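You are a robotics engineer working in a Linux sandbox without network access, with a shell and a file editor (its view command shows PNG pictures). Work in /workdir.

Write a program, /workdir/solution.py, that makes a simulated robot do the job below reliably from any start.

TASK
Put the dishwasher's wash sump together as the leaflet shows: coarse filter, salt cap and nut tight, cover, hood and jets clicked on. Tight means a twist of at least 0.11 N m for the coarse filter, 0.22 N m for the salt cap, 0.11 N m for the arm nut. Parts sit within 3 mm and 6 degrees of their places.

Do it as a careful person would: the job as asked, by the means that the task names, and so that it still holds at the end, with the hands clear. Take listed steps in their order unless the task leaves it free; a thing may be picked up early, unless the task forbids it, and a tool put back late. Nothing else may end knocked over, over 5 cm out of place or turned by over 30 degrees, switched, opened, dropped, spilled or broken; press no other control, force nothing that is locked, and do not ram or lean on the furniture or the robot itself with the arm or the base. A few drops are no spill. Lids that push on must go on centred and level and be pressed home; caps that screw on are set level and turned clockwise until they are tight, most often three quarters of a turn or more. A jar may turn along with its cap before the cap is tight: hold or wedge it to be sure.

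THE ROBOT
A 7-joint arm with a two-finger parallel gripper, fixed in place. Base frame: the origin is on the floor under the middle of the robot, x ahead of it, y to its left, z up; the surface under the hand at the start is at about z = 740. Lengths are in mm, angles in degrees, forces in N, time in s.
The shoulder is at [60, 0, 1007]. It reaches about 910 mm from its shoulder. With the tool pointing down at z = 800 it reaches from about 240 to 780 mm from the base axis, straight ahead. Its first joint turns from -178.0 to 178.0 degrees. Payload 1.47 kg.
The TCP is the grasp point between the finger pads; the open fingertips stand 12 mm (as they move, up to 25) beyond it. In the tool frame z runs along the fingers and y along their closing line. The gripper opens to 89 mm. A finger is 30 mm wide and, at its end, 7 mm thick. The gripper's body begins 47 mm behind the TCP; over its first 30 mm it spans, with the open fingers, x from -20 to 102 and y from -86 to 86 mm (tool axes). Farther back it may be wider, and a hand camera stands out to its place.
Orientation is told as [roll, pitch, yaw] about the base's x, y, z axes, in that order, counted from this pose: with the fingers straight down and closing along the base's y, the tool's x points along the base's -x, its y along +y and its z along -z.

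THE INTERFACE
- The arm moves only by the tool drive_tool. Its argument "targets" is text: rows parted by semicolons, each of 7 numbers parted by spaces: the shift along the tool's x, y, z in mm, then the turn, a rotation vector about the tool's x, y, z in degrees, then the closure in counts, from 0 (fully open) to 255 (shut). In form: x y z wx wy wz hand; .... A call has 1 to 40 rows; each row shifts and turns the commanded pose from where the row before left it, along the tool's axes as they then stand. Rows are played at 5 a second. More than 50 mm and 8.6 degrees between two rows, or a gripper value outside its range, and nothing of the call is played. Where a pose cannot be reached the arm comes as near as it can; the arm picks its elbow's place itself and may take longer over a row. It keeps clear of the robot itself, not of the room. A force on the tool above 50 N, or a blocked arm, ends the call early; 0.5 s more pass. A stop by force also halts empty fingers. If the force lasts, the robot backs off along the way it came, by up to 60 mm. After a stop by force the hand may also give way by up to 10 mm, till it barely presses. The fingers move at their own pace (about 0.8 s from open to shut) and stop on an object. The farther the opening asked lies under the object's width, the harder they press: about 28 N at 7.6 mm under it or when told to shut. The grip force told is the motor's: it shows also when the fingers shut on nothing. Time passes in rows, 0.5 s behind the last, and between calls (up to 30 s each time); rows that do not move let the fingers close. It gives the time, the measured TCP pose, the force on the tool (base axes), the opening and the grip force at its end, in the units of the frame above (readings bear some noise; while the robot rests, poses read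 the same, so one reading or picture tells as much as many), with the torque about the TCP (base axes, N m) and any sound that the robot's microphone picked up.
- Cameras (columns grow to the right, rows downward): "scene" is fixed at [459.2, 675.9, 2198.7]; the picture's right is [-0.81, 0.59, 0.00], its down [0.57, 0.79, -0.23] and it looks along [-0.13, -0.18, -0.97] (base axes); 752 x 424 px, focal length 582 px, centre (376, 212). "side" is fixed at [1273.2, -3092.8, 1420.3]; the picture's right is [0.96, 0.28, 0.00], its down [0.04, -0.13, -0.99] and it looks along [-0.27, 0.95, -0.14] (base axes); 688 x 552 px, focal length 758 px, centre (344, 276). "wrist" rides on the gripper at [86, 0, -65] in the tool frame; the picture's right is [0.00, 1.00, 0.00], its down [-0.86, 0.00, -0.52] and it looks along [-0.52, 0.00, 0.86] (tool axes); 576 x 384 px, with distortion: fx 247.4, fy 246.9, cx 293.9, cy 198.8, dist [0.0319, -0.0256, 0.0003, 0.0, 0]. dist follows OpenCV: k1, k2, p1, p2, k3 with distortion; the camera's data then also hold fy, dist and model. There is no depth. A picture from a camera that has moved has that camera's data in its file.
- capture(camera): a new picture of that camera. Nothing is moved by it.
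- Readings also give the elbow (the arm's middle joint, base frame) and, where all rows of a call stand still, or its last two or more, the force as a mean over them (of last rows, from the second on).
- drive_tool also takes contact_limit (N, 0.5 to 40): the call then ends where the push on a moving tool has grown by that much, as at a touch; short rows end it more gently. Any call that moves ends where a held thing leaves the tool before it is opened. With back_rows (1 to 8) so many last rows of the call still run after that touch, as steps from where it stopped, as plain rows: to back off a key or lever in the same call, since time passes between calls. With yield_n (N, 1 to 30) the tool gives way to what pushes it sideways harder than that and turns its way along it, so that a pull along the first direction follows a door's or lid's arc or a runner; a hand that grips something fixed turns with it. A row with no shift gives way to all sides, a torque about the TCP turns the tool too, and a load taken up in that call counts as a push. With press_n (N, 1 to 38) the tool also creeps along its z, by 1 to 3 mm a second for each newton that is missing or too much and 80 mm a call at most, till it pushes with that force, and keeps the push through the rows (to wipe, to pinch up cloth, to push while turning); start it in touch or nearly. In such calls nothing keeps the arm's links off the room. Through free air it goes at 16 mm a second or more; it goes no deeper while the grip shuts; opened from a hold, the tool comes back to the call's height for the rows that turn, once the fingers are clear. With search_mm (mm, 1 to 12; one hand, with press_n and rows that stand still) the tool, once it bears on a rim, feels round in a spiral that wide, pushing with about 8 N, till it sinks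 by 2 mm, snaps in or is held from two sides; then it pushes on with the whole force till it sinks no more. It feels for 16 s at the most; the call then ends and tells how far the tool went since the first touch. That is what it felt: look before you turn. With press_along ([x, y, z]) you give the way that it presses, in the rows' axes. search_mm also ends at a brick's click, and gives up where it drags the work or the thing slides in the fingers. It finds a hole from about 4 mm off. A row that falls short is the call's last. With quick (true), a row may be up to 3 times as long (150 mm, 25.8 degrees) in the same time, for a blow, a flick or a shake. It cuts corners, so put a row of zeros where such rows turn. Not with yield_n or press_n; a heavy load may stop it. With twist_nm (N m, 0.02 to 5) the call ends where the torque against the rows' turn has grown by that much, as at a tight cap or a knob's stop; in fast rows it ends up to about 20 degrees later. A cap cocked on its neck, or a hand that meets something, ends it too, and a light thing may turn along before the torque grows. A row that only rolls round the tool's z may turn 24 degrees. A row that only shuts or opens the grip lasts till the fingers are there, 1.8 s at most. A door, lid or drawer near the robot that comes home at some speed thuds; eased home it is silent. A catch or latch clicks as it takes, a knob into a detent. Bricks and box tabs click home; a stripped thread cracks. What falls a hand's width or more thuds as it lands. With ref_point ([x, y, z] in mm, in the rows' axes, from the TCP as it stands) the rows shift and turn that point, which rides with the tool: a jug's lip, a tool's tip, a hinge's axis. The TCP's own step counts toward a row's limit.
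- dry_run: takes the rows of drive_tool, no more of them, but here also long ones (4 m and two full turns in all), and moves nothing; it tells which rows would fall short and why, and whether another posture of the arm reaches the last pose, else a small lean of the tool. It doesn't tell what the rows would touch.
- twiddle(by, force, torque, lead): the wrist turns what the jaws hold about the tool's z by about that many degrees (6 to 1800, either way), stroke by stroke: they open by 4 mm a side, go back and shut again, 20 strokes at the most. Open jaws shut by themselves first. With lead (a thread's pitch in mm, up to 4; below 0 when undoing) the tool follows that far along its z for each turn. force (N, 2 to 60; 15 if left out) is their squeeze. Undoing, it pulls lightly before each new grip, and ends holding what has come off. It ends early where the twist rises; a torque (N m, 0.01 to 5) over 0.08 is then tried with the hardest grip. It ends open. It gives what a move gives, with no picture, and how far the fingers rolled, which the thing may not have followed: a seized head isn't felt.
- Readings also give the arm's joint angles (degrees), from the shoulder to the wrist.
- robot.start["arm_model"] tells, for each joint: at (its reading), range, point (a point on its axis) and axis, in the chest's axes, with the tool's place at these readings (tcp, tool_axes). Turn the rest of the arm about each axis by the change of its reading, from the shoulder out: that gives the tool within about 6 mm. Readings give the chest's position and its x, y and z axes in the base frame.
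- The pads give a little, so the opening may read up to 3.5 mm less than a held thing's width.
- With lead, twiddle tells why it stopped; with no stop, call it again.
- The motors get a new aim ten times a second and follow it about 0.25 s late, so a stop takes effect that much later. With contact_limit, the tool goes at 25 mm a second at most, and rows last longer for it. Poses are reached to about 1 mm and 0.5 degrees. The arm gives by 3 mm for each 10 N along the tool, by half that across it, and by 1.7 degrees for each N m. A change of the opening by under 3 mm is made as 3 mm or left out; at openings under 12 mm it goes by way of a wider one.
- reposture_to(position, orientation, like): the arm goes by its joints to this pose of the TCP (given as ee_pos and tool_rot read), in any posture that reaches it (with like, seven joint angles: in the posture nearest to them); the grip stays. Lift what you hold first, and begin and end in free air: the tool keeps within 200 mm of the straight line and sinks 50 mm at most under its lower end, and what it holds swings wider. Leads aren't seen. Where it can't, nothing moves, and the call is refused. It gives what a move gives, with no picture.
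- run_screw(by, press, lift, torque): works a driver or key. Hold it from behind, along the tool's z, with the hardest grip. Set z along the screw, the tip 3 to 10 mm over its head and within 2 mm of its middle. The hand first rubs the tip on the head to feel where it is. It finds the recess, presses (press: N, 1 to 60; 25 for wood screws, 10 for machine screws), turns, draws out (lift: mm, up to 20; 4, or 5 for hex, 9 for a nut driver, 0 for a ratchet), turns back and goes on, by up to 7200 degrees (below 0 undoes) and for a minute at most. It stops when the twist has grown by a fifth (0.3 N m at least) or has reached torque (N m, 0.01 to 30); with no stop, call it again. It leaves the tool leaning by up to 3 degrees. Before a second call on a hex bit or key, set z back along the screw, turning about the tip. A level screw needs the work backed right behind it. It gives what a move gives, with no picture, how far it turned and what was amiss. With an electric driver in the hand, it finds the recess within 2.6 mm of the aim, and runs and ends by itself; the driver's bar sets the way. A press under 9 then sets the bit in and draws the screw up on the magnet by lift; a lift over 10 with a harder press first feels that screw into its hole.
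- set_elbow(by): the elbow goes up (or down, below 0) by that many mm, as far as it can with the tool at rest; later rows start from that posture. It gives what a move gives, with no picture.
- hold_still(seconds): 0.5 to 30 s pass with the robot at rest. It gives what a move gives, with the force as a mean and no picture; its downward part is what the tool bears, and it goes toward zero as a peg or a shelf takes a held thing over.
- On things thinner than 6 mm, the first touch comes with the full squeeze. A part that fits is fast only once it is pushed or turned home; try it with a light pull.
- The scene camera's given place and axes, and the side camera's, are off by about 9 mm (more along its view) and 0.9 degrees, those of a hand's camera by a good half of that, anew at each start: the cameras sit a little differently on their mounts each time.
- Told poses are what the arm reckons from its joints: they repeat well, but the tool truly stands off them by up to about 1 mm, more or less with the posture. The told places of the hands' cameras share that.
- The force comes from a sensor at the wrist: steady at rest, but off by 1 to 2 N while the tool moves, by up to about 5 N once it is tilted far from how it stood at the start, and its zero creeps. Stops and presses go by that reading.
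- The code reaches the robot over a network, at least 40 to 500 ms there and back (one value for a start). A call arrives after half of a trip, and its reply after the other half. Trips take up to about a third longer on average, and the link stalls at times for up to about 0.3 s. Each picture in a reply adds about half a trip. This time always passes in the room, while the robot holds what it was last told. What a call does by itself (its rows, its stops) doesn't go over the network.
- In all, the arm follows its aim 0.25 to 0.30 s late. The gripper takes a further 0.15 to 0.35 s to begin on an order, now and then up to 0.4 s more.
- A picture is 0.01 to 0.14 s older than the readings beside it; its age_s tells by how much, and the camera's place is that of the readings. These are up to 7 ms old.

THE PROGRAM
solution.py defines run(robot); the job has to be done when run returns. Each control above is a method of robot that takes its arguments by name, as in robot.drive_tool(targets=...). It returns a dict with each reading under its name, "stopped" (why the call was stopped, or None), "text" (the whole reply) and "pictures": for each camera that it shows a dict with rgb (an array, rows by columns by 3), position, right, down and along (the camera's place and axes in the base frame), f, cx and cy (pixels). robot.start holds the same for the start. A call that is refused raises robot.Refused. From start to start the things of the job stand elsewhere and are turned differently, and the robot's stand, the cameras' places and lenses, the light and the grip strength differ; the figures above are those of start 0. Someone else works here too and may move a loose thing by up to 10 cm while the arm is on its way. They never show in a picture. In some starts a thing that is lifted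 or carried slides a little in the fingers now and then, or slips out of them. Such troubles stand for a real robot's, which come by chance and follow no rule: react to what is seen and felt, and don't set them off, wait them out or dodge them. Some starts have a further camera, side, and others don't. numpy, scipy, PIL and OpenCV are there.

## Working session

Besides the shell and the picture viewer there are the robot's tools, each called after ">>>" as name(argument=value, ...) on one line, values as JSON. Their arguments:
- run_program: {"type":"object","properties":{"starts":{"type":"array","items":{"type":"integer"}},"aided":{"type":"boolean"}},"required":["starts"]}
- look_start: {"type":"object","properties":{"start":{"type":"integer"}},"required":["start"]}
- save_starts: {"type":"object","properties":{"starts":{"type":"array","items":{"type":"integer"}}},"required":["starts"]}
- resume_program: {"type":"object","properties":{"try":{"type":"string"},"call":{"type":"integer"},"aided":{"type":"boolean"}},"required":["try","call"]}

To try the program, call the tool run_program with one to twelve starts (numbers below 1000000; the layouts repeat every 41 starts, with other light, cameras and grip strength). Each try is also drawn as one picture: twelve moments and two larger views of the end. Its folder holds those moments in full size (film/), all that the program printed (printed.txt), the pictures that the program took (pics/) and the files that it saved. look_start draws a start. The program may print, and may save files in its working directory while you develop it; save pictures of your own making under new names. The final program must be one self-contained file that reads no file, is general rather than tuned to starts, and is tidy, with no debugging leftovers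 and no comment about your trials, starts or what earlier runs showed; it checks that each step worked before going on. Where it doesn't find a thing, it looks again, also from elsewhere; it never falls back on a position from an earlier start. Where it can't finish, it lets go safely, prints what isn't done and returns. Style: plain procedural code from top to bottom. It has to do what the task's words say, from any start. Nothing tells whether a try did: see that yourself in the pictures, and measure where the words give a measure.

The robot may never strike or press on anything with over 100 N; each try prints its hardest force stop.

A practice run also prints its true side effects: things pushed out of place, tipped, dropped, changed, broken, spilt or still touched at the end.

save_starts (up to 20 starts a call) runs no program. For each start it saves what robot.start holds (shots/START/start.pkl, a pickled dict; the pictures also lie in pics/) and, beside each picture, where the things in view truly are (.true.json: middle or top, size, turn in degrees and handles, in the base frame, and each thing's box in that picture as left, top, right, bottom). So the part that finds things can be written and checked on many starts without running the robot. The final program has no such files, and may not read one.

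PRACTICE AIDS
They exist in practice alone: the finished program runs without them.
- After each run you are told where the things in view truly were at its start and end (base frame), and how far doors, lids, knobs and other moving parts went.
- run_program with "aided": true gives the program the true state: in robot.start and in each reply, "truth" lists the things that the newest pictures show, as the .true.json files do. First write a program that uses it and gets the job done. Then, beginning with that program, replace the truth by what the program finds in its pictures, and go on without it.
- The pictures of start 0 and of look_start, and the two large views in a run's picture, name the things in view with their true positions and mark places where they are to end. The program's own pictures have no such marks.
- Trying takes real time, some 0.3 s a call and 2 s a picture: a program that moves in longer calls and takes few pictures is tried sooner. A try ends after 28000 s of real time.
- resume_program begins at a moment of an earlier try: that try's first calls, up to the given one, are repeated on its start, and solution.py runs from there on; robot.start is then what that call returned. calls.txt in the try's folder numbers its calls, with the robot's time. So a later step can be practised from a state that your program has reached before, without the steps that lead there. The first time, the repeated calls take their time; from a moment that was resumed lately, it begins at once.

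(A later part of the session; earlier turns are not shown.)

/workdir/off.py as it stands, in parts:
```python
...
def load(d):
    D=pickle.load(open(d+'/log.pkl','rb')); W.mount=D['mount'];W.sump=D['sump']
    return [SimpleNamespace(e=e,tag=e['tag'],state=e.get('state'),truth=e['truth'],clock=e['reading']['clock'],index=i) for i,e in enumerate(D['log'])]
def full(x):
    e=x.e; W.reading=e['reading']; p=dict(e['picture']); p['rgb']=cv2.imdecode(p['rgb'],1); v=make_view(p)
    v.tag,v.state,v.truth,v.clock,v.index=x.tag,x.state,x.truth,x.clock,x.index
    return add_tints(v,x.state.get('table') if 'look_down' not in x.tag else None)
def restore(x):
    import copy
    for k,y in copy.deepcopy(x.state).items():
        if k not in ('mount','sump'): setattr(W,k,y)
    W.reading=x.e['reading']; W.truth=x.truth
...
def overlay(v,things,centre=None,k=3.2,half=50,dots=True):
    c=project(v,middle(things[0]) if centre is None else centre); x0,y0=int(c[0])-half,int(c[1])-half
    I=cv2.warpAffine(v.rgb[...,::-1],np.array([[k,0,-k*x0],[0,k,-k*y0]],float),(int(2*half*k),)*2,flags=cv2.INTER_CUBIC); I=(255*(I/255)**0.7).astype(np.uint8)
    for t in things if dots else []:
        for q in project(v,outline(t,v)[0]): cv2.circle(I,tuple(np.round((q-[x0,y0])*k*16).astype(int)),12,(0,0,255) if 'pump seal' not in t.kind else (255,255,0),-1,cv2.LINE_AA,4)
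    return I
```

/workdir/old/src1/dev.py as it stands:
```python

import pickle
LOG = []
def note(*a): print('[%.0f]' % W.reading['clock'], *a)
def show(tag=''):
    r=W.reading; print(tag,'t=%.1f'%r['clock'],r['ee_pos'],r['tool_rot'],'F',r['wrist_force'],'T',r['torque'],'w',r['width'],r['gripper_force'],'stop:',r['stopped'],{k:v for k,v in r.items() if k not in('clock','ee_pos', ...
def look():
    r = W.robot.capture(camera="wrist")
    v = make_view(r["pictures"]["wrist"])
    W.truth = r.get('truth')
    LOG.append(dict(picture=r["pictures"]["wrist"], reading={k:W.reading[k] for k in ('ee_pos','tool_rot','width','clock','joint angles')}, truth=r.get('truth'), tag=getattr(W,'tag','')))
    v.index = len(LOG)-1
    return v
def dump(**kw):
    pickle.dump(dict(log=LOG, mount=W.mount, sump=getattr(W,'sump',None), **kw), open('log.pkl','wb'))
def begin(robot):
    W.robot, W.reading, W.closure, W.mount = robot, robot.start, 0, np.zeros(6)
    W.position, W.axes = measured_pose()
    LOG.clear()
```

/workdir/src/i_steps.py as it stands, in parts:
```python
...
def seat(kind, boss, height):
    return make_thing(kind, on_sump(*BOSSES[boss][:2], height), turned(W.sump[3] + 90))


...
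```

>>> run_program(starts=[0,11,20,21,22,23,24,25,26,27,28,29], aided=true)

```text
start 0: the program ran to its end; ended at 1033 s after 623 calls; force stops 0; side effects: none; picture: runs/031_start0/film.png
truly, at the start (base frame, mm): fine filter middle [147.0, 696.0, 763.0], turned -27.0 degrees; filter plate middle [34.0, 564.0, 749.0], turned 130.0 degrees; pump impeller middle [377.0, 557.0, 757.0], turned 38.0 degrees; pump seal middle [518.0, 267.0, 751.0], turned -51.0 degrees; check valve middle [414.0, 356.0, 756.0], turned -11.0 degrees; salt seal middle [452.0, 213.0, 751.0], turned -51.0 degrees; bearing ring middle [394.0, 166.0, 751.0], turned -51.0 degrees; spray arm middle [228.0, 336.0, 752.0], turned -44.0 degrees; coarse filter middle [239.0, 670.0, 764.0], turned -100.0 degrees; pump cover middle [163.0, 588.0, 753.0], turned -156.0 degrees; valve hood middle [366.0, 311.0, 754.0], turned -21.0 degrees; salt cap middle [507.0, 415.0, 750.0], turned -49.0 degrees; arm nut middle [478.0, 338.0, 749.0], turned -85.0 degrees; spray jet middle [232.0, 419.0, 748.0], turned -170.0 degrees; spray jet middle [231.0, 265.0, 748.0], turned -151.0 degrees; spray jet middle [489.0, 161.0, 748.0], turned -172.0 degrees
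truly, at the end (base frame, mm): fine filter middle [275.0, 507.0, 775.0], turned 60.0 degrees; filter plate middle [276.0, 508.0, 788.0], turned 111.0 degrees; spray arm middle [349.0, 481.0, 840.0], turned -45.0 degrees; coarse filter middle [275.0, 507.0, 786.0], turned -93.0 degrees; pump cover middle [301.0, 419.0, 779.0], turned 164.0 degrees; valve hood middle [339.0, 375.0, 775.0], turned -2.0 degrees; salt cap middle [394.0, 442.0, 780.0], turned -40.0 degrees; arm nut middle [349.0, 481.0, 856.0], turned 118.0 degrees; spray jet middle [259.0, 572.0, 852.0], turned 99.0 degrees; spray jet middle [299.0, 532.0, 852.0], turned 16.0 degrees; spray jet middle [440.0, 390.0, 852.0], turned -179.0 degrees; ring rest middle [455.0, 216.0, 744.0], turned -51.0 degrees; prong tip middle [506.0, 127.0, 749.0], turned -45.0 degrees; prong tip middle [471.0, 92.0, 749.0], turned -45.0 degrees

start 11: the program ran to its end; ended at 1118 s after 717 calls; force stops 0; side effects: none; picture: runs/031_start11/film.png
truly, at the start (base frame, mm): fine filter middle [247.0, 706.0, 763.0], turned 79.0 degrees; filter plate middle [27.0, 524.0, 749.0], turned 85.0 degrees; pump impeller middle [126.0, 383.0, 757.0], turned -146.0 degrees; pump seal middle [649.0, 417.0, 751.0], turned -58.0 degrees; check valve middle [505.0, 257.0, 756.0], turned 49.0 degrees; salt seal middle [577.0, 373.0, 751.0], turned -58.0 degrees; bearing ring middle [513.0, 333.0, 751.0], turned -58.0 degrees; spray arm middle [230.0, 374.0, 752.0], turned -40.0 degrees; coarse filter middle [208.0, 630.0, 764.0], turned 129.0 degrees; pump cover middle [122.0, 650.0, 753.0], turned -49.0 degrees; valve hood middle [325.0, 664.0, 754.0], turned -86.0 degrees; salt cap middle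 [396.0, 206.0, 750.0], turned -41.0 degrees; arm nut middle [574.0, 262.0, 749.0], turned -6.0 degrees; spray jet middle [465.0, 179.0, 748.0], turned -158.0 degrees; spray jet middle [443.0, 297.0, 748.0], turned 58.0 degrees; spray jet middle [391.0, 528.0, 748.0], turned -57.0 degrees
truly, at the end (base frame, mm): fine filter middle [275.0, 507.0, 775.0], turned -126.0 degrees; filter plate middle [276.0, 507.0, 788.0], turned 67.0 degrees; pump impeller middle [301.0, 419.0, 769.0], turned 179.0 degrees; salt seal middle [394.0, 442.0, 768.0], turned 25.0 degrees; spray arm middle [350.0, 481.0, 840.0], turned -42.0 degrees; coarse filter middle [275.0, 507.0, 786.0], turned 131.0 degrees; pump cover middle [301.0, 419.0, 779.0], turned -93.0 degrees; valve hood middle [339.0, 375.0, 775.0], turned -79.0 degrees; salt cap middle [394.0, 442.0, 780.0], turned 35.0 degrees; arm nut middle [349.0, 481.0, 856.0], turned 48.0 degrees; spray jet middle [445.0, 395.0, 852.0], turned -154.0 degrees; spray jet middle [296.0, 529.0, 852.0], turned -142.0 degrees; spray jet middle [254.0, 566.0, 852.0], turned 21.0 degrees; ring rest middle [581.0, 376.0, 744.0], turned -58.0 degrees; prong tip middle [506.0, 127.0, 749.0], turned -45.0 degrees; prong tip middle [471.0, 92.0, 749.0], turned -45.0 degrees
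[159] LOST the fine filter slipped out of the fingers

start 20: the program ran to its end; ended at 1103 s after 673 calls; force stops 0; side effects: none; picture: runs/031_start20/film.png
truly, at the start (base frame, mm): fine filter middle [562.0, 258.0, 763.0], turned -170.0 degrees; filter plate middle [315.0, 222.0, 749.0], turned -74.0 degrees; pump impeller middle [534.0, 183.0, 757.0], turned 137.0 degrees; pump seal middle [508.0, -329.0, 751.0], turned -98.0 degrees; check valve middle [388.0, -201.0, 756.0], turned -139.0 degrees; salt seal middle [424.0, -317.0, 751.0], turned -98.0 degrees; bearing ring middle [349.0, -306.0, 751.0], turned -98.0 degrees; spray arm middle [292.0, -6.0, 752.0], turned -91.0 degrees; coarse filter middle [541.0, 112.0, 764.0], turned -85.0 degrees; pump cover middle [433.0, 141.0, 753.0], turned -179.0 degrees; valve hood middle [576.0, -75.0, 754.0], turned 175.0 degrees; salt cap middle [475.0, -198.0, 750.0], turned -78.0 degrees; arm nut middle [328.0, -223.0, 749.0], turned -19.0 degrees; spray jet middle [343.0, -156.0, 748.0], turned 97.0 degrees; spray jet middle [346.0, 52.0, 748.0], turned 179.0 degrees; spray jet middle [284.0, -303.0, 748.0], turned 123.0 degrees
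truly, at the end (base frame, mm): fine filter middle [453.0, 14.0, 775.0], turned -62.0 degrees; filter plate middle [454.0, 14.0, 788.0], turned -110.0 degrees; pump impeller middle [409.0, -67.0, 769.0], turned 86.0 degrees; pump seal middle [409.0, -66.0, 764.0], turned -113.0 degrees; check valve middle [405.0, -125.0, 768.0], turned 33.0 degrees; salt seal middle [492.0, -115.0, 768.0], turned -138.0 degrees; bearing ring middle [487.0, -58.0, 826.0], turned -92.0 degrees; spray arm middle [487.0, -57.0, 840.0], turned -90.0 degrees; coarse filter middle [453.0, 14.0, 786.0], turned -82.0 degrees; pump cover middle [409.0, -67.0, 779.0], turned 96.0 degrees; valve hood middle [405.0, -124.0, 775.0], turned -173.0 degrees; salt cap middle [491.0, -116.0, 780.0], turned -35.0 degrees; arm nut middle [487.0, -57.0, 856.0], turned 55.0 degrees; spray jet middle [486.0, -185.0, 852.0], turned 124.0 degrees; spray jet middle [488.0, 71.0, 852.0], turned -70.0 degrees; spray jet middle [487.0, 15.0, 852.0], turned -24.0 degrees
[558] LOST the salt seal does not lie on its seat

start 21: the program ran to its end; ended at 1025 s after 608 calls; force stops 0; side effects: none; picture: runs/031_start21/film.png
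truly, at the start (base frame, mm): fine filter middle [173.0, 531.0, 763.0], turned 65.0 degrees; filter plate middle [49.0, 484.0, 749.0], turned 92.0 degrees; pump impeller middle [204.0, 432.0, 757.0], turned -28.0 degrees; pump seal middle [579.0, 298.0, 751.0], turned -49.0 degrees; check valve middle [487.0, 32.0, 756.0], turned -28.0 degrees; salt seal middle [515.0, 242.0, 751.0], turned -49.0 degrees; bearing ring middle [458.0, 193.0, 751.0], turned -49.0 degrees; spray arm middle [243.0, 287.0, 752.0], turned -41.0 degrees; coarse filter middle [345.0, 551.0, 764.0], turned 161.0 degrees; pump cover middle [331.0, 743.0, 753.0], turned 14.0 degrees; valve hood middle [486.0, 118.0, 754.0], turned 144.0 degrees; salt cap middle [538.0, 362.0, 750.0], turned -147.0 degrees; arm nut middle [407.0, 95.0, 749.0], turned -79.0 degrees; spray jet middle [347.0, 126.0, 748.0], turned 102.0 degrees; spray jet middle [425.0, 144.0, 748.0], turned -143.0 degrees; spray jet middle [376.0, 154.0, 748.0], turned 43.0 degrees
truly, at the end (base frame, mm): fine filter middle [310.0, 401.0, 775.0], turned 147.0 degrees; filter plate middle [311.0, 401.0, 788.0], turned 41.0 degrees; pump impeller middle [336.0, 312.0, 769.0], turned -64.0 degrees; pump seal middle [337.0, 313.0, 764.0], turned -13.0 degrees; spray arm middle [385.0, 375.0, 840.0], turned -44.0 degrees; coarse filter middle [310.0, 401.0, 786.0], turned 170.0 degrees; pump cover middle [337.0, 313.0, 779.0], turned -111.0 degrees; valve hood middle [374.0, 269.0, 775.0], turned -167.0 degrees; salt cap middle [429.0, 336.0, 780.0], turned -71.0 degrees; arm nut middle [385.0, 375.0, 856.0], turned -6.0 degrees; spray jet middle [477.0, 285.0, 852.0], turned 154.0 degrees; spray jet middle [334.0, 425.0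, 852.0], turned 93.0 degrees; spray jet middle [293.0, 464.0, 852.0], turned 73.0 degrees; ring rest middle [519.0, 245.0, 744.0], turned -49.0 degrees; sump leaflet middle [552.0, 568.0, 873.0], turned -46.0 degrees

start 22: the program ran to its end; ended at 1032 s after 571 calls; force stops 0; side effects: none; picture: runs/031_start22/film.png
truly, at the start (base frame, mm): fine filter middle [326.0, 785.0, 763.0], turned 120.0 degrees; filter plate middle [72.0, 553.0, 749.0], turned -38.0 degrees; pump impeller middle [134.0, 666.0, 757.0], turned -37.0 degrees; pump seal middle [568.0, 363.0, 751.0], turned -45.0 degrees; check valve middle [431.0, 336.0, 756.0], turned -128.0 degrees; salt seal middle [508.0, 303.0, 751.0], turned -45.0 degrees; bearing ring middle [455.0, 250.0, 751.0], turned -45.0 degrees; spray arm middle [241.0, 354.0, 752.0], turned -40.0 degrees; coarse filter middle [211.0, 577.0, 764.0], turned 60.0 degrees; pump cover middle [282.0, 646.0, 753.0], turned -93.0 degrees; valve hood middle [591.0, 281.0, 754.0], turned 83.0 degrees; salt cap middle [482.0, 474.0, 750.0], turned 16.0 degrees; arm nut middle [414.0, 151.0, 749.0], turned 129.0 degrees; spray jet middle [403.0, 252.0, 748.0], turned 133.0 degrees; spray jet middle [369.0, 235.0, 748.0], turned 83.0 degrees; spray jet middle [512.0, 213.0, 748.0], turned -30.0 degrees
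truly, at the end (base frame, mm): filter plate middle [275.0, 507.0, 788.0], turned -57.0 degrees; salt seal middle [393.0, 442.0, 768.0], turned -111.0 degrees; spray arm middle [350.0, 481.0, 840.0], turned -43.0 degrees; coarse filter middle [275.0, 507.0, 786.0], turned 65.0 degrees; pump cover middle [301.0, 419.0, 779.0], turned -134.0 degrees; valve hood middle [339.0, 375.0, 775.0], turned -111.0 degrees; salt cap middle [394.0, 442.0, 780.0], turned 112.0 degrees; arm nut middle [349.0, 481.0, 856.0], turned 29.0 degrees; ring rest middle [512.0, 307.0, 744.0], turned -45.0 degrees; prong tip middle [506.0, 127.0, 749.0], turned -45.0 degrees; prong tip middle [471.0, 92.0, 749.0], turned -45.0 degrees

start 23: the program ran to its end; ended at 1062 s after 606 calls; force stops 0; side effects: none; picture: runs/031_start23/film.png
truly, at the start (base frame, mm): fine filter middle [284.0, 608.0, 763.0], turned 8.0 degrees; filter plate middle [11.0, 495.0, 749.0], turned -158.0 degrees; pump impeller middle [81.0, 622.0, 757.0], turned -101.0 degrees; pump seal middle [531.0, 345.0, 751.0], turned -47.0 degrees; check valve middle [399.0, 530.0, 756.0], turned -1.0 degrees; salt seal middle [469.0, 287.0, 751.0], turned -47.0 degrees; spray arm middle [160.0, 322.0, 752.0], turned -47.0 degrees; coarse filter middle [149.0, 543.0, 764.0], turned -153.0 degrees; pump cover middle [181.0, 706.0, 753.0], turned -107.0 degrees; valve hood middle [418.0, 448.0, 754.0], turned -74.0 degrees; salt cap middle [485.0, 406.0, 750.0], turned -52.0 degrees
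truly, at the end (base frame, mm): fine filter middle [240.0, 472.0, 775.0], turned 112.0 degrees; filter plate middle [240.0, 472.0, 788.0], turned 176.0 degrees; pump impeller middle [265.0, 383.0, 769.0], turned -144.0 degrees; pump seal middle [266.0, 384.0, 764.0], turned -86.0 degrees; spray arm middle [314.0, 445.0, 840.0], turned -43.0 degrees; coarse filter middle [240.0, 472.0, 786.0], turned -154.0 degrees; pump cover middle [266.0, 383.0, 779.0], turned -148.0 degrees; valve hood middle [303.0, 340.0, 775.0], turned -170.0 degrees; salt cap middle [359.0, 407.0, 780.0], turned 27.0 degrees; arm nut middle [314.0, 445.0, 856.0], turned 143.0 degrees; spray jet middle [408.0, 358.0, 852.0], turned -60.0 degrees; spray jet middle [262.0, 495.0, 852.0], turned -88.0 degrees; ring rest middle [473.0, 289.0, 744.0], turned -47.0 degrees; sump leaflet middle [464.0, 670.0, 873.0], turned -47.0 degrees; prong tip middle [471.0, 92.0, 749.0], turned -45.0 degrees

start 24: the program ran to its end; ended at 2205 s after 1149 calls; force stops 0; side effects: none; picture: runs/031_start24/film.png
truly, at the start (base frame, mm): fine filter middle [564.0, 405.0, 763.0], turned 137.0 degrees; filter plate middle [345.0, 487.0, 749.0], turned -5.0 degrees; pump impeller middle [690.0, 503.0, 757.0], turned 31.0 degrees; pump seal middle [561.0, 6.0, 751.0], turned -105.0 degrees; check valve middle [297.0, 198.0, 756.0], turned 174.0 degrees; salt seal middle [479.0, 28.0, 751.0], turned -105.0 degrees; bearing ring middle [407.0, 48.0, 751.0], turned -105.0 degrees; spray arm middle [345.0, 270.0, 752.0], turned -90.0 degrees; coarse filter middle [570.0, 491.0, 764.0], turned 125.0 degrees; pump cover middle [468.0, 416.0, 753.0], turned -29.0 degrees; valve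 hood middle [462.0, -88.0, 754.0], turned 24.0 degrees; salt cap middle [630.0, 215.0, 750.0], turned -66.0 degrees; arm nut middle [712.0, -112.0, 749.0], turned 172.0 degrees; spray jet middle [324.0, -66.0, 748.0], turned 87.0 degrees; spray jet middle [629.0, -107.0, 748.0], turned -19.0 degrees; spray jet middle [644.0, 96.0, 748.0], turned 33.0 degrees
truly, at the end (base frame, mm): fine filter middle [503.0, 264.0, 775.0], turned -130.0 degrees; filter plate middle [503.0, 265.0, 788.0], turned -40.0 degrees; pump impeller middle [459.0, 183.0, 769.0], turned 142.0 degrees; pump seal middle [459.0, 183.0, 764.0], turned -119.0 degrees; check valve middle [455.0, 126.0, 768.0], turned -56.0 degrees; spray arm middle [537.0, 193.0, 840.0], turned -90.0 degrees; coarse filter middle [503.0, 264.0, 786.0], turned 148.0 degrees; pump cover middle [459.0, 183.0, 779.0], turned -70.0 degrees; valve hood middle [455.0, 126.0, 775.0], turned 76.0 degrees; salt cap middle [541.0, 134.0, 780.0], turned -9.0 degrees; arm nut middle [537.0, 193.0, 856.0], turned -110.0 degrees; spray jet middle [537.0, 65.0, 852.0], turned -19.0 degrees; ring rest middle [485.0, 27.0, 744.0], turned -105.0 degrees; sump leaflet middle [799.0, 214.0, 873.0], turned -89.0 degrees; prong tip middle [398.0, -168.0, 749.0], turned -90.0 degrees; prong tip middle [348.0, -168.0, 749.0], turned -90.0 degrees
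[344] LOST the impeller is not where it was
[392] LOST the fingers met something at the impeller
[465] LOST the impeller slipped out of the fingers
[557] LOST the fingers met something at the impeller
[769] LOST the fingers met something at the impeller
[905] LOST the fingers met something at the impeller
[982] LOST the fingers met something at the impeller
[1060] LOST the fingers met something at the impeller
[2089] LOST a jet does not click on

start 25: the program ran to its end; ended at 1348 s after 812 calls; force stops 0; side effects: none; picture: runs/031_start25/film.png
truly, at the start (base frame, mm): fine filter middle [616.0, 309.0, 763.0], turned 178.0 degrees; filter plate middle [356.0, 370.0, 749.0], turned -19.0 degrees; pump impeller middle [627.0, 229.0, 757.0], turned 158.0 degrees; pump seal middle [608.0, -136.0, 751.0], turned -88.0 degrees; check valve middle [477.0, -48.0, 756.0], turned 176.0 degrees; salt seal middle [523.0, -139.0, 751.0], turned -88.0 degrees; bearing ring middle [448.0, -142.0, 751.0], turned -88.0 degrees; spray arm middle [378.0, 103.0, 752.0], turned -85.0 degrees; coarse filter middle [524.0, 319.0, 764.0], turned -171.0 degrees; pump cover middle [633.0, 116.0, 753.0], turned -104.0 degrees; valve hood middle [605.0, -75.0, 754.0], turned -174.0 degrees; salt cap middle [642.0, 14.0, 750.0], turned -150.0 degrees; arm nut middle [528.0, -205.0, 749.0], turned -91.0 degrees; spray jet middle [587.0, -199.0, 748.0], turned 98.0 degrees; spray jet middle [422.0, -212.0, 748.0], turned -130.0 degrees; spray jet middle [317.0, 100.0, 748.0], turned -11.0 degrees
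truly, at the end (base frame, mm): fine filter middle [503.0, 164.0, 775.0], turned -89.0 degrees; filter plate middle [503.0, 165.0, 788.0], turned -45.0 degrees; pump seal middle [459.0, 83.0, 764.0], turned 0.0 degrees; spray arm middle [537.0, 93.0, 840.0], turned -89.0 degrees; coarse filter middle [503.0, 164.0, 786.0], turned -168.0 degrees; pump cover middle [459.0, 83.0, 779.0], turned -130.0 degrees; valve hood middle [455.0, 26.0, 775.0], turned -138.0 degrees; salt cap middle [541.0, 34.0, 780.0], turned -147.0 degrees; arm nut middle [537.0, 93.0, 856.0], turned -27.0 degrees; spray jet middle [534.0, 221.0, 852.0], turned -179.0 degrees; spray jet middle [536.0, 165.0, 852.0], turned 63.0 degrees; spray jet middle [540.0, -35.0, 852.0], turned -52.0 degrees; ring rest middle [526.0, -138.0, 744.0], turned -88.0 degrees; sump leaflet middle [804.0, 73.0, 873.0], turned -91.0 degrees
[130] LOST the fine filter is not where it was
[346] LOST the impeller slipped out of the fingers

start 26: the program ran to its end; ended at 1355 s after 708 calls; force stops 0; side effects: none; picture: runs/031_start26/film.png
truly, at the start (base frame, mm): fine filter middle [324.0, 331.0, 763.0], turned -8.0 degrees; filter plate middle [349.0, 220.0, 749.0], turned -90.0 degrees; pump impeller middle [566.0, 235.0, 757.0], turned 91.0 degrees; pump seal middle [500.0, -284.0, 751.0], turned -95.0 degrees; check valve middle [250.0, -74.0, 756.0], turned -36.0 degrees; salt seal middle [415.0, -276.0, 751.0], turned -95.0 degrees; bearing ring middle [341.0, -269.0, 751.0], turned -95.0 degrees; spray arm middle [303.0, 3.0, 752.0], turned -89.0 degrees; coarse filter middle [564.0, 154.0, 764.0], turned 25.0 degrees; pump cover middle [455.0, 231.0, 753.0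], turned 169.0 degrees; valve hood middle [599.0, -221.0, 754.0], turned -30.0 degrees; salt cap middle [578.0, -82.0, 750.0], turned -90.0 degrees; arm nut middle [545.0, -167.0, 749.0], turned -101.0 degrees; spray jet middle [363.0, -211.0, 748.0], turned -99.0 degrees; spray jet middle [457.0, -139.0, 748.0], turned -153.0 degrees; spray jet middle [275.0, -309.0, 748.0], turned 137.0 degrees
truly, at the end (base frame, mm): fine filter middle [453.0, 64.0, 775.0], turned 95.0 degrees; filter plate middle [453.0, 65.0, 788.0], turned -122.0 degrees; pump impeller middle [410.0, -17.0, 769.0], turned 48.0 degrees; pump seal middle [408.0, -17.0, 764.0], turned -44.0 degrees; check valve middle [404.0, -74.0, 768.0], turned 127.0 degrees; salt seal middle [491.0, -66.0, 768.0], turned -138.0 degrees; bearing ring middle [487.0, -7.0, 826.0], turned -93.0 degrees; spray arm middle [487.0, -7.0, 840.0], turned -91.0 degrees; coarse filter middle [453.0, 64.0, 786.0], turned 27.0 degrees; pump cover middle [409.0, -17.0, 779.0], turned 114.0 degrees; valve hood middle [405.0, -74.0, 775.0], turned 5.0 degrees; salt cap middle [491.0, -66.0, 780.0], turned -2.0 degrees; arm nut middle [487.0, -7.0, 856.0], turned -165.0 degrees; spray jet middle [489.0, 121.0, 852.0], turned -55.0 degrees; spray jet middle [485.0, -135.0, 852.0], turned -78.0 degrees; spray jet middle [488.0, 65.0, 852.0], turned -6.0 degrees
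[156] LOST the fine filter is not where it was
[1142] LOST a jet does not click on

start 27: the program ran to its end; ended at 1030 s after 579 calls; force stops 0; side effects: none; picture: runs/031_start27/film.png
truly, at the start (base frame, mm): fine filter middle [207.0, 668.0, 763.0], turned -52.0 degrees; filter plate middle [86.0, 512.0, 749.0], turned -36.0 degrees; pump impeller middle [290.0, 717.0, 757.0], turned -17.0 degrees; pump seal middle [663.0, 361.0, 751.0], turned -50.0 degrees; check valve middle [438.0, 105.0, 756.0], turned -124.0 degrees; salt seal middle [599.0, 306.0, 751.0], turned -50.0 degrees; bearing ring middle [541.0, 258.0, 751.0], turned -50.0 degrees; spray arm middle [227.0, 298.0, 752.0], turned 139.0 degrees; coarse filter middle [240.0, 772.0, 764.0], turned 36.0 degrees; pump cover middle [163.0, 605.0, 753.0], turned -23.0 degrees; valve hood middle [534.0, 387.0, 754.0], turned -103.0 degrees; salt cap middle [315.0, 629.0, 750.0], turned -68.0 degrees; arm nut middle [478.0, 168.0, 749.0], turned -114.0 degrees; spray jet middle [620.0, 408.0, 748.0], turned 16.0 degrees; spray jet middle [695.0, 437.0, 748.0], turned -90.0 degrees; spray jet middle [286.0, 331.0, 748.0], turned 58.0 degrees
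truly, at the end (base frame, mm): fine filter middle [310.0, 472.0, 775.0], turned 41.0 degrees; filter plate middle [310.0, 472.0, 788.0], turned -63.0 degrees; pump seal middle [336.0, 383.0, 764.0], turned -1.0 degrees; salt seal middle [429.0, 406.0, 768.0], turned 29.0 degrees; bearing ring middle [538.0, 255.0, 751.0], turned -49.0 degrees; spray arm middle [227.0, 298.0, 752.0], turned 139.0 degrees; coarse filter middle [310.0, 472.0, 786.0], turned 133.0 degrees; pump cover middle [337.0, 383.0, 779.0], turned -149.0 degrees; valve hood middle [374.0, 340.0, 775.0], turned -77.0 degrees; salt cap middle [315.0, 629.0, 750.0], turned -68.0 degrees; arm nut middle [478.0, 168.0, 749.0], turned -114.0 degrees; spray jet middle [620.0, 408.0, 748.0], turned 16.0 degrees; spray jet middle [695.0, 437.0, 748.0], turned -90.0 degrees; spray jet middle [286.0, 331.0, 748.0], turned 58.0 degrees; ring rest middle [599.0, 307.0, 744.0], turned -50.0 degrees
[467] LOST the pump cover is not where it was
[609] LOST the salt seal does not lie on its seat
[799] LOST the fingers missed the salt seal
[1024] LOST the salt seal was not found
Stopped: the salt seal was not found. Not fitted: salt seal, salt cap, bearing ring, spray arm, arm nut, spray jet, spray jet, spray jet.

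start 28: the program ran to its end; ended at 1230 s after 644 calls; force stops 0; side effects: none; picture: runs/031_start28/film.png
truly, at the start (base frame, mm): fine filter middle [132.0, 658.0, 763.0], turned -43.0 degrees; filter plate middle [158.0, 550.0, 749.0], turned -52.0 degrees; pump impeller middle [438.0, 577.0, 757.0], turned -86.0 degrees; pump seal middle [538.0, 312.0, 751.0], turned -44.0 degrees; check valve middle [435.0, 298.0, 756.0], turned 114.0 degrees; salt seal middle [478.0, 251.0, 751.0], turned -44.0 degrees; bearing ring middle [426.0, 197.0, 751.0], turned -44.0 degrees; spray arm middle [278.0, 346.0, 752.0], turned -46.0 degrees; coarse filter middle [274.0, 732.0, 764.0], turned -118.0 degrees; pump cover middle [234.0, 635.0, 753.0], turned -32.0 degrees; valve hood middle [645.0, 324.0, 754.0], turned -40.0 degrees; salt cap middle [621.0, 400.0, 750.0], turned 8.0 degrees; arm nut middle [583.0, 269.0, 749.0], turned 176.0 degrees; spray jet middle [560.0, 466.0, 748.0], turned -175.0 degrees; spray jet middle [365.0, 358.0, 748.0], turned 45.0 degrees; spray jet middle [517.0, 158.0, 748.0], turned -179.0 degrees
truly, at the end (base frame, mm): fine filter middle [346.0, 507.0, 775.0], turned 71.0 degrees; filter plate middle [345.0, 507.0, 788.0], turned -69.0 degrees; pump seal middle [372.0, 419.0, 764.0], turned 3.0 degrees; spray arm middle [420.0, 481.0, 840.0], turned -45.0 degrees; coarse filter middle [346.0, 507.0, 786.0], turned -163.0 degrees; pump cover middle [372.0, 419.0, 779.0], turned -77.0 degrees; valve hood middle [409.0, 375.0, 775.0], turned 6.0 degrees; salt cap middle [465.0, 442.0, 780.0], turned 15.0 degrees; arm nut middle [420.0, 481.0, 856.0], turned 109.0 degrees; spray jet middle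 [369.0, 531.0, 852.0], turned 7.0 degrees; spray jet middle [329.0, 571.0, 852.0], turned 45.0 degrees; spray jet middle [511.0, 390.0, 852.0], turned -172.0 degrees; ring rest middle [482.0, 254.0, 744.0], turned -44.0 degrees; prong tip middle [542.0, 92.0, 749.0], turned -45.0 degrees; prong tip middle [577.0, 127.0, 749.0], turned -45.0 degrees
[333] LOST the impeller is not where it was

start 29: the program ran to its end; ended at 1244 s after 777 calls; force stops 0; side effects: none; picture: runs/031_start29/film.png
truly, at the start (base frame, mm): fine filter middle [240.0, 561.0, 763.0], turned -121.0 degrees; filter plate middle [116.0, 597.0, 749.0], turned 85.0 degrees; pump seal middle [620.0, 292.0, 751.0], turned -47.0 degrees; check valve middle [341.0, 392.0, 756.0], turned 126.0 degrees; salt seal middle [558.0, 234.0, 751.0], turned -47.0 degrees; bearing ring middle [503.0, 183.0, 751.0], turned -47.0 degrees; spray arm middle [316.0, 336.0, 752.0], turned -46.0 degrees; coarse filter middle [506.0, 513.0, 764.0], turned -113.0 degrees; salt cap middle [604.0, 405.0, 750.0], turned -59.0 degrees; arm nut middle [427.0, 174.0, 749.0], turned 28.0 degrees; spray jet middle [482.0, 319.0, 748.0], turned 102.0 degrees; spray jet middle [492.0, 365.0, 748.0], turned -61.0 degrees; prong tip middle [542.0, 92.0, 749.0], turned -45.0 degrees; prong tip middle [577.0, 127.0, 749.0], turned -45.0 degrees; ring rest middle [561.0, 238.0, 744.0], turned -47.0 degrees; prong tip middle [575.0, 59.0, 749.0], turned -45.0 degrees
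truly, at the end (base frame, mm): fine filter middle [346.0, 508.0, 775.0], turned -24.0 degrees; filter plate middle [346.0, 506.0, 788.0], turned 179.0 degrees; pump seal middle [372.0, 419.0, 764.0], turned -21.0 degrees; spray arm middle [420.0, 481.0, 840.0], turned -46.0 degrees; coarse filter middle [346.0, 507.0, 786.0], turned -90.0 degrees; pump cover middle [372.0, 419.0, 779.0], turned -23.0 degrees; valve hood middle [409.0, 375.0, 775.0], turned 53.0 degrees; arm nut middle [420.0, 481.0, 856.0], turned -83.0 degrees; ring rest middle [561.0, 238.0, 744.0], turned -47.0 degrees; prong tip middle [542.0, 92.0, 749.0], turned -45.0 degrees; prong tip middle [577.0, 127.0, 749.0], turned -45.0 degrees
[160] LOST the fingers met something at the filter plate
[1073] LOST a jet does not click on
```

```bash
cd /workdir; awk '/pick salt seal/{f=1} f' runs/031_start27/notes.txt | cut -c1-200 | head -50; echo ------; awk '/pick salt seal/{f=1} /pick salt cap/{f=0} f' runs/031_start20/notes.txt | cut -c1-200 | head -40; echo; grep -h "SEAL down" runs/031_*/notes.txt | cut -c1-80
```

```text
[544] pick salt seal [  86. -266.    9.] tilt 0 heading -95 lean 35
[546] sight salt seal 0.81 TRUE[0.5 0.2 0.2] t0
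[558] in hand 0.26 -> 0.75 True [-6.8  0.  -6.5] tilt 2 3.5 TRUE[-9.2 -0.4  0.9] t0 TRUE[ 0.1  0.9 -0.6] t0
[569] in hand 0.77 -> 0.77 True [-0.6  0.  -0.1] tilt 2 3.5 TRUE[ 0.2  0.6 -0.9] t0 TRUE[ 0.8  0.7 -0.6] t0
[569] seal off by [ 0.02 -0.28 -0.  ] down 7.0
[577] SEAL down 31 astray 0 TRUE[ 0.8 -0.6  0.2] t0
[585] comb at 0.13763819833195612
[590] comb 3.552713678800501e-15
[591] SEAL down 24 astray 0 TRUE[ 0.8 -0.6  0.2] t0
[594] SEAL down 58 astray 0 TRUE[ 0.8 -0.6  0.2] t0
[603] comb at -0.062361801668089356
[607] comb 3.552713678800501e-15
[609] SEAL down 62 astray 0 TRUE[ 0.8 -0.6  0.2] t0
[609] LOST the salt seal does not lie on its seat
[640] missing ['salt seal'] {'pump cover'}
[640]   likely [-104.  240.    2.] 0.032 TRUE[ 324.4 -122.5   26.2] t0
[640]   likely [ 108. -268.    8.] 0.024 TRUE[-185.3   85.5   20.2] t0
[640]   likely [-104.  276.    2.] 0.022 TRUE[ 349.9 -147.9   26.2] t0
[659] inspect salt seal [-108.  220.   24.] tilt 69 score 0.15 TRUE[ 313.  -106.     3.6] t0
[686] inspect salt seal [ 117. -286.   23.] tilt 57 score 0.16 TRUE[-204.8   91.8    5.5] t0
[704] NARROW WAY 10 True False
[712] inspect salt seal [-107.  277.   25.] tilt 71 score 0.10 TRUE[ 352.4 -146.     3.2] t0
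[738]   likely [-104.  240.    2.] 0.032 TRUE[ 324.4 -122.5   26.2] t0
[738]   likely [ 108. -268.    8.] 0.024 TRUE[-185.3   85.5   20.2] t0
[738]   likely [-104.  276.    2.] 0.022 TRUE[ 349.9 -147.9   26.2] t0
[738]   likely [  72. -268.    2.] 0.022 TRUE[-159.9  111.    26.2] t0
[738]   likely [-100.  204.   20.] 0.022 TRUE[296.  -99.9   8.2] t0
[738]   likely [172. 340.   8.] 0.021 TRUE[ 200.6 -388.7   20.2] t0
[760] inspect salt seal [  75. -263.   20.] tilt 47 score 0.14 TRUE[-158.5  105.2    8. ] t0
[778] inspect salt seal [-87. 199.  22.] tilt 54 score 0.13 TRUE[ 283.3 -106.     6.2] t0
[785] inspect salt seal [177. 349.  26.] tilt 86 score 0.37 TRUE[ 203.1 -398.4    2.3] t0
[785] pick salt seal [177. 347.  26.] tilt 86 heading 78 lean 48
[798] width 0.0
[799] LOST the fingers missed the salt seal
[832] missing ['salt seal'] {'pump cover', 'salt seal'}
[832]   likely [-104.  236.    2.] 0.034 TRUE[ 321.5 -119.6   26.2] t0
[832]   likely [-104.  272.    2.] 0.025 TRUE[ 347.1 -145.    26.2] t0
[832]   likely [ 108. -268.    8.] 0.023 TRUE[-185.3   85.5   20.2] t0
[850] inspect salt seal [-86. 232.  21.] tilt 50 score 0.13 TRUE[ 305.9 -129.2    7.3] t0
[866] NARROW WAY 10 True False
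[874] inspect salt seal [-85. 282.  21.] tilt 51 score 0.12 TRUE[ 340.2 -165.5    7.1] t0
[902] inspect salt seal [ 117. -286.   22.] tilt 57 score 0.16 TRUE[-204.4   92.     5.5] t0
[927]   likely [-104.  236.    2.] 0.034 TRUE[ 321.5 -119.6   26.2] t0
[927]   likely [-104.  272.    2.] 0.025 TRUE[ 347.1 -145.    26.2] t0
[927]   likely [ 108. -268.    8.] 0.023 TRUE[-185.3   85.5   20.2] t0
[927]   likely [  72. -268.    2.] 0.022 TRUE[-159.9  111.    26.2] t0
[927]   likely [-100.  200.   20.] 0.021 TRUE[293.2 -97.1   8.2] t0
[927]   likely [ 156. -276.    2.] 0.021 TRUE[-224.8   57.1   26.2] t0
[950] inspect salt seal [  75. -263.   20.] tilt 46 score 0.15 TRUE[-158.2  105.3    8.2] t0
[971] inspect salt seal [-91. 226.  25.] tilt 71 score 0.11 TRUE[ 305.7 -122.     3.2] t0
------
[468] pick salt seal [ -30. -276.    9.] tilt 0 heading -171 lean 35
[471] sight salt seal 0.8 TRUE[ 0.1 -0.1  0.2] t0
[491] ELBOW [103.7, -64.4, -96.8, 91.3, -32.3, 97.5, -113.0]
[492] in hand 0.24 -> 0.71 True [-5.4 -0.  -6.7] tilt 1 4.0 TRUE[ 4.8 -6.5 -1.3] t3 TRUE[ 0.   0.3 -3.7] t3
[502] in hand 0.64 -> 0.66 True [-0.3 -0.1  1.9] tilt 7 4.0 TRUE[-0.7  0.2 -3.6] t3 TRUE[-0.3 -0.4 -1.8] t3
[502] seal off by [ 0.71 -1.39 -0.  ] down 3.2
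[507] in hand 0.66 -> 0.69 True [-0.2 -0.   0. ] tilt 6 4.0 TRUE[-0.1  0.5 -1.5] t3 TRUE[-0.2  0.5 -1.4] t3
[507] seal off by [-0.1  -0.46 -0.  ] down 3.2
[512] in hand 0.67 -> 0.70 True [-0.3 -0.  -0.3] tilt 7 3.6 TRUE[ 0.2  0.1 -1.4] t3 TRUE[-0.   0.4 -1.5] t3
[512] seal off by [ 0.31  0.14 -0.  ] down 3.2
[526] ELBOW [27.2, 1.9, -42.4, 129.2, 1.8, 49.4, 108.3]
[528] SEAL down 386 astray 275 TRUE[ 0.4 -1.3 11.2] t17
[534] comb at 1.9383203309893133
[537] comb 12.059774876443843
[538] SEAL down 399 astray 280 TRUE[ 0.4 -0.3 11.2] t16
[544] SEAL down 329 astray 193 TRUE[ 0.4 -0.3 11.2] t16
[552] comb at 3.3383203309892906
[556] comb 3.45977487644382
[558] SEAL down 327 astray 226 TRUE[-0.6 -1.3 11.2] t21
[558] LOST the salt seal does not lie on its seat
[599] missing ['salt seal'] set()
[599]   likely [ 40. -64.  56.] 0.033 TRUE[ -2.8 -12.7 -16.8] t21
[599]   likely [-104.  264.    2.] 0.028 TRUE[ 142.2 -340.3   37.2] t21
[599]   likely [  72. -288.    8.] 0.025 TRUE[-35.5 211.2  31.2] t21
[620] inspect salt seal [ 37. -77.  38.] tilt 22 score 0.71 TRUE[-0.1  0.1  0.6] t21
[629] SEAL down 383 astray 300 TRUE[-0.6 -1.3 11.2] t21
[637] comb at 1.9383203309893133
[641] comb 11.45977487644382
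[642] SEAL down 420 astray 280 TRUE[ 0.4 -0.3 11.2] t18
[645] SEAL down 279 astray 222 TRUE[ 0.4 -0.3 11.2] t18
[653] comb at 3.7383203309893815
[658] comb 3.552713678800501e-15
[660] SEAL down 253 astray 40 TRUE[ 0.4 -0.3  6.2] t14

[376] SEAL down 158 astray 0 TRUE[-0.6 -1.6  0.2] t0
[529] SEAL down 175 astray 182 TRUE[-0.2 -0.9 11.2] t17
[541] SEAL down 192 astray 184 TRUE[-0.2 -0.9 11.2] t16
[546] SEAL down 205 astray 234 TRUE[-0.2 -0.9 11.2] t16
[558] SEAL down 163 astray 0 TRUE[ 0.8 -0.9  0.2] t0
[427] SEAL down 396 astray 0 TRUE[ 1.1 -1.1  0.2] t0
[594] SEAL down 242 astray 178 TRUE[ 0.5 -0.4  9.2] t12
[607] SEAL down 298 astray 0 TRUE[ 0.5 -1.4  0.2] t0
[369] SEAL down 329 astray 0 TRUE[0.4 0.9 0.2] t0
[528] SEAL down 386 astray 275 TRUE[ 0.4 -1.3 11.2] t17
[538] SEAL down 399 astray 280 TRUE[ 0.4 -0.3 11.2] t16
[544] SEAL down 329 astray 193 TRUE[ 0.4 -0.3 11.2] t16
[558] SEAL down 327 astray 226 TRUE[-0.6 -1.3 11.2] t21
[629] SEAL down 383 astray 300 TRUE[-0.6 -1.3 11.2] t21
[642] SEAL down 420 astray 280 TRUE[ 0.4 -0.3 11.2] t18
[645] SEAL down 279 astray 222 TRUE[ 0.4 -0.3 11.2] t18
[660] SEAL down 253 astray 40 TRUE[ 0.4 -0.3  6.2] t14
[366] SEAL down 374 astray 0 TRUE[0.4 0.7 0.2] t0
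[544] SEAL down 383 astray 243 TRUE[-0.2  0.3  9.2] t15
[559] SEAL down 314 astray 0 TRUE[-0.2  1.3  0.2] t0
[399] SEAL down 360 astray 0 TRUE[-0.8 -0.5  0.2] t0
[553] SEAL down 243 astray 0 TRUE[-1.3  0.1  0.2] t0
[427] SEAL down 325 astray 0 TRUE[0.7 0.2 0.2] t0
[593] SEAL down 252 astray 238 TRUE[ 0.1 -0.  10.2] t19
[605] SEAL down 304 astray 0 TRUE[ 1.1 -1.   0.2] t0
[1416] SEAL down 99 astray 0 TRUE[-0.6 -0.3  0.2] t0
[1590] SEAL down 53 astray 0 TRUE[-0.6 -0.3  0.2] t0
[1605] SEAL down 73 astray 0 TRUE[-1.6 -0.3  0.2] t0
[602] SEAL down 418 astray 0 TRUE[-0.7 -0.8  0.2] t0
[720] SEAL down 244 astray 248 TRUE[-0.6  0.2 11.2] t16
[732] SEAL down 242 astray 212 TRUE[-0.6  0.2 11.2] t15
[736] SEAL down 220 astray 221 TRUE[-0.6  0.2 11.2] t15
[750] SEAL down 156 astray 0 TRUE[-0.6 -0.8  0.2] t0
[514] SEAL down 167 astray 0 TRUE[-1.3 -1.3  0.2] t0
[678] SEAL down 73 astray 0 TRUE[-0.4 -1.4  0.2] t0
[421] SEAL down 113 astray 0 TRUE[ 0.3 -0.1  0.2] t0
[577] SEAL down 31 astray 0 TRUE[ 0.8 -0.6  0.2] t0
[591] SEAL down 24 astray 0 TRUE[ 0.8 -0.6  0.2] t0
[594] SEAL down 58 astray 0 TRUE[ 0.8 -0.6  0.2] t0
[609] SEAL down 62 astray 0 TRUE[ 0.8 -0.6  0.2] t0
[473] SEAL down 143 astray 0 TRUE[-0.5 -2.   0.2] t0
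[638] SEAL down 38 astray 0 TRUE[-1.  -2.3  0.2] t0
[651] SEAL down 23 astray 0 TRUE[-1.  -1.3  0.2] t0
[655] SEAL down 153 astray 0 TRUE[-1.  -1.3  0.2] t0
[470] SEAL down 216 astray 0 TRUE[ 0.4 -0.6  0.2] t0
[627] SEAL down 159 astray 200 TRUE[-0.3 -0.8 11.2] t17
[640] SEAL down 184 astray 170 TRUE[ 0.7 -0.8 11.2] t16
[644] SEAL down 271 astray 230 TRUE[ 0.7 -0.8 11.2] t16
[656] SEAL down 110 astray 0 TRUE[ 0.7 -0.8  0.2] t0
```

```bash
cd /workdir; cat mont.py; cat > x2.py <<'EOF'
from off import *
ims=[]
for s in (27,24,28,20,0,25):
    L=load('runs/031_start%d'%s)
    X=[x for x in L if x.tag=='salt seal seal_lies']
    for x in [X[0],X[min(2,len(X)-1)],X[-1]][:3]:
        restore(x); v=full(x)
        I=overlay(v,[seat('salt seal','salt',26)],dots=False,k=2.6,half=55)
        cv2.putText(I,'%d t%.0f'%(s,x.clock),(4,14),0,0.5,(0,255,255),1); ims.append(I)
rows=[np.hstack(ims[i:i+6]) for i in range(0,18,6)]
cv2.imwrite('m.png',np.vstack(rows))
EOF
timeout 200 python x2.py
```

```text
import sys, cv2, numpy as np
def mont(files, out, cols=3, scale=1.0, labels=None):
    ims=[cv2.imread(f) if isinstance(f,str) else f for f in files]
    h=max(i.shape[0] for i in ims); w=max(i.shape[1] for i in ims)
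    rows=(len(ims)+cols-1)//cols
    M=np.zeros((rows*h,cols*w,3),np.uint8)
    for k,i in enumerate(ims):
        i=i.copy()
        lab=labels[k] if labels else (files[k][-22:] if isinstance(files[k],str) else str(k))
        cv2.putText(i,lab,(3,14),0,0.45,(0,0,0),3);cv2.putText(i,lab,(3,14),0,0.45,(0,255,255),1)
        M[k//cols*h:k//cols*h+i.shape[0],k%cols*w:k%cols*w+i.shape[1]]=i
    if scale!=1: M=cv2.resize(M,None,fx=scale,fy=scale,interpolation=cv2.INTER_CUBIC if scale>1 else cv2.INTER_AREA)
    cv2.imwrite(out,M)
if __name__=='__main__':
    mont(sys.argv[4:],sys.argv[1],int(sys.argv[2]),float(sys.argv[3]))
```

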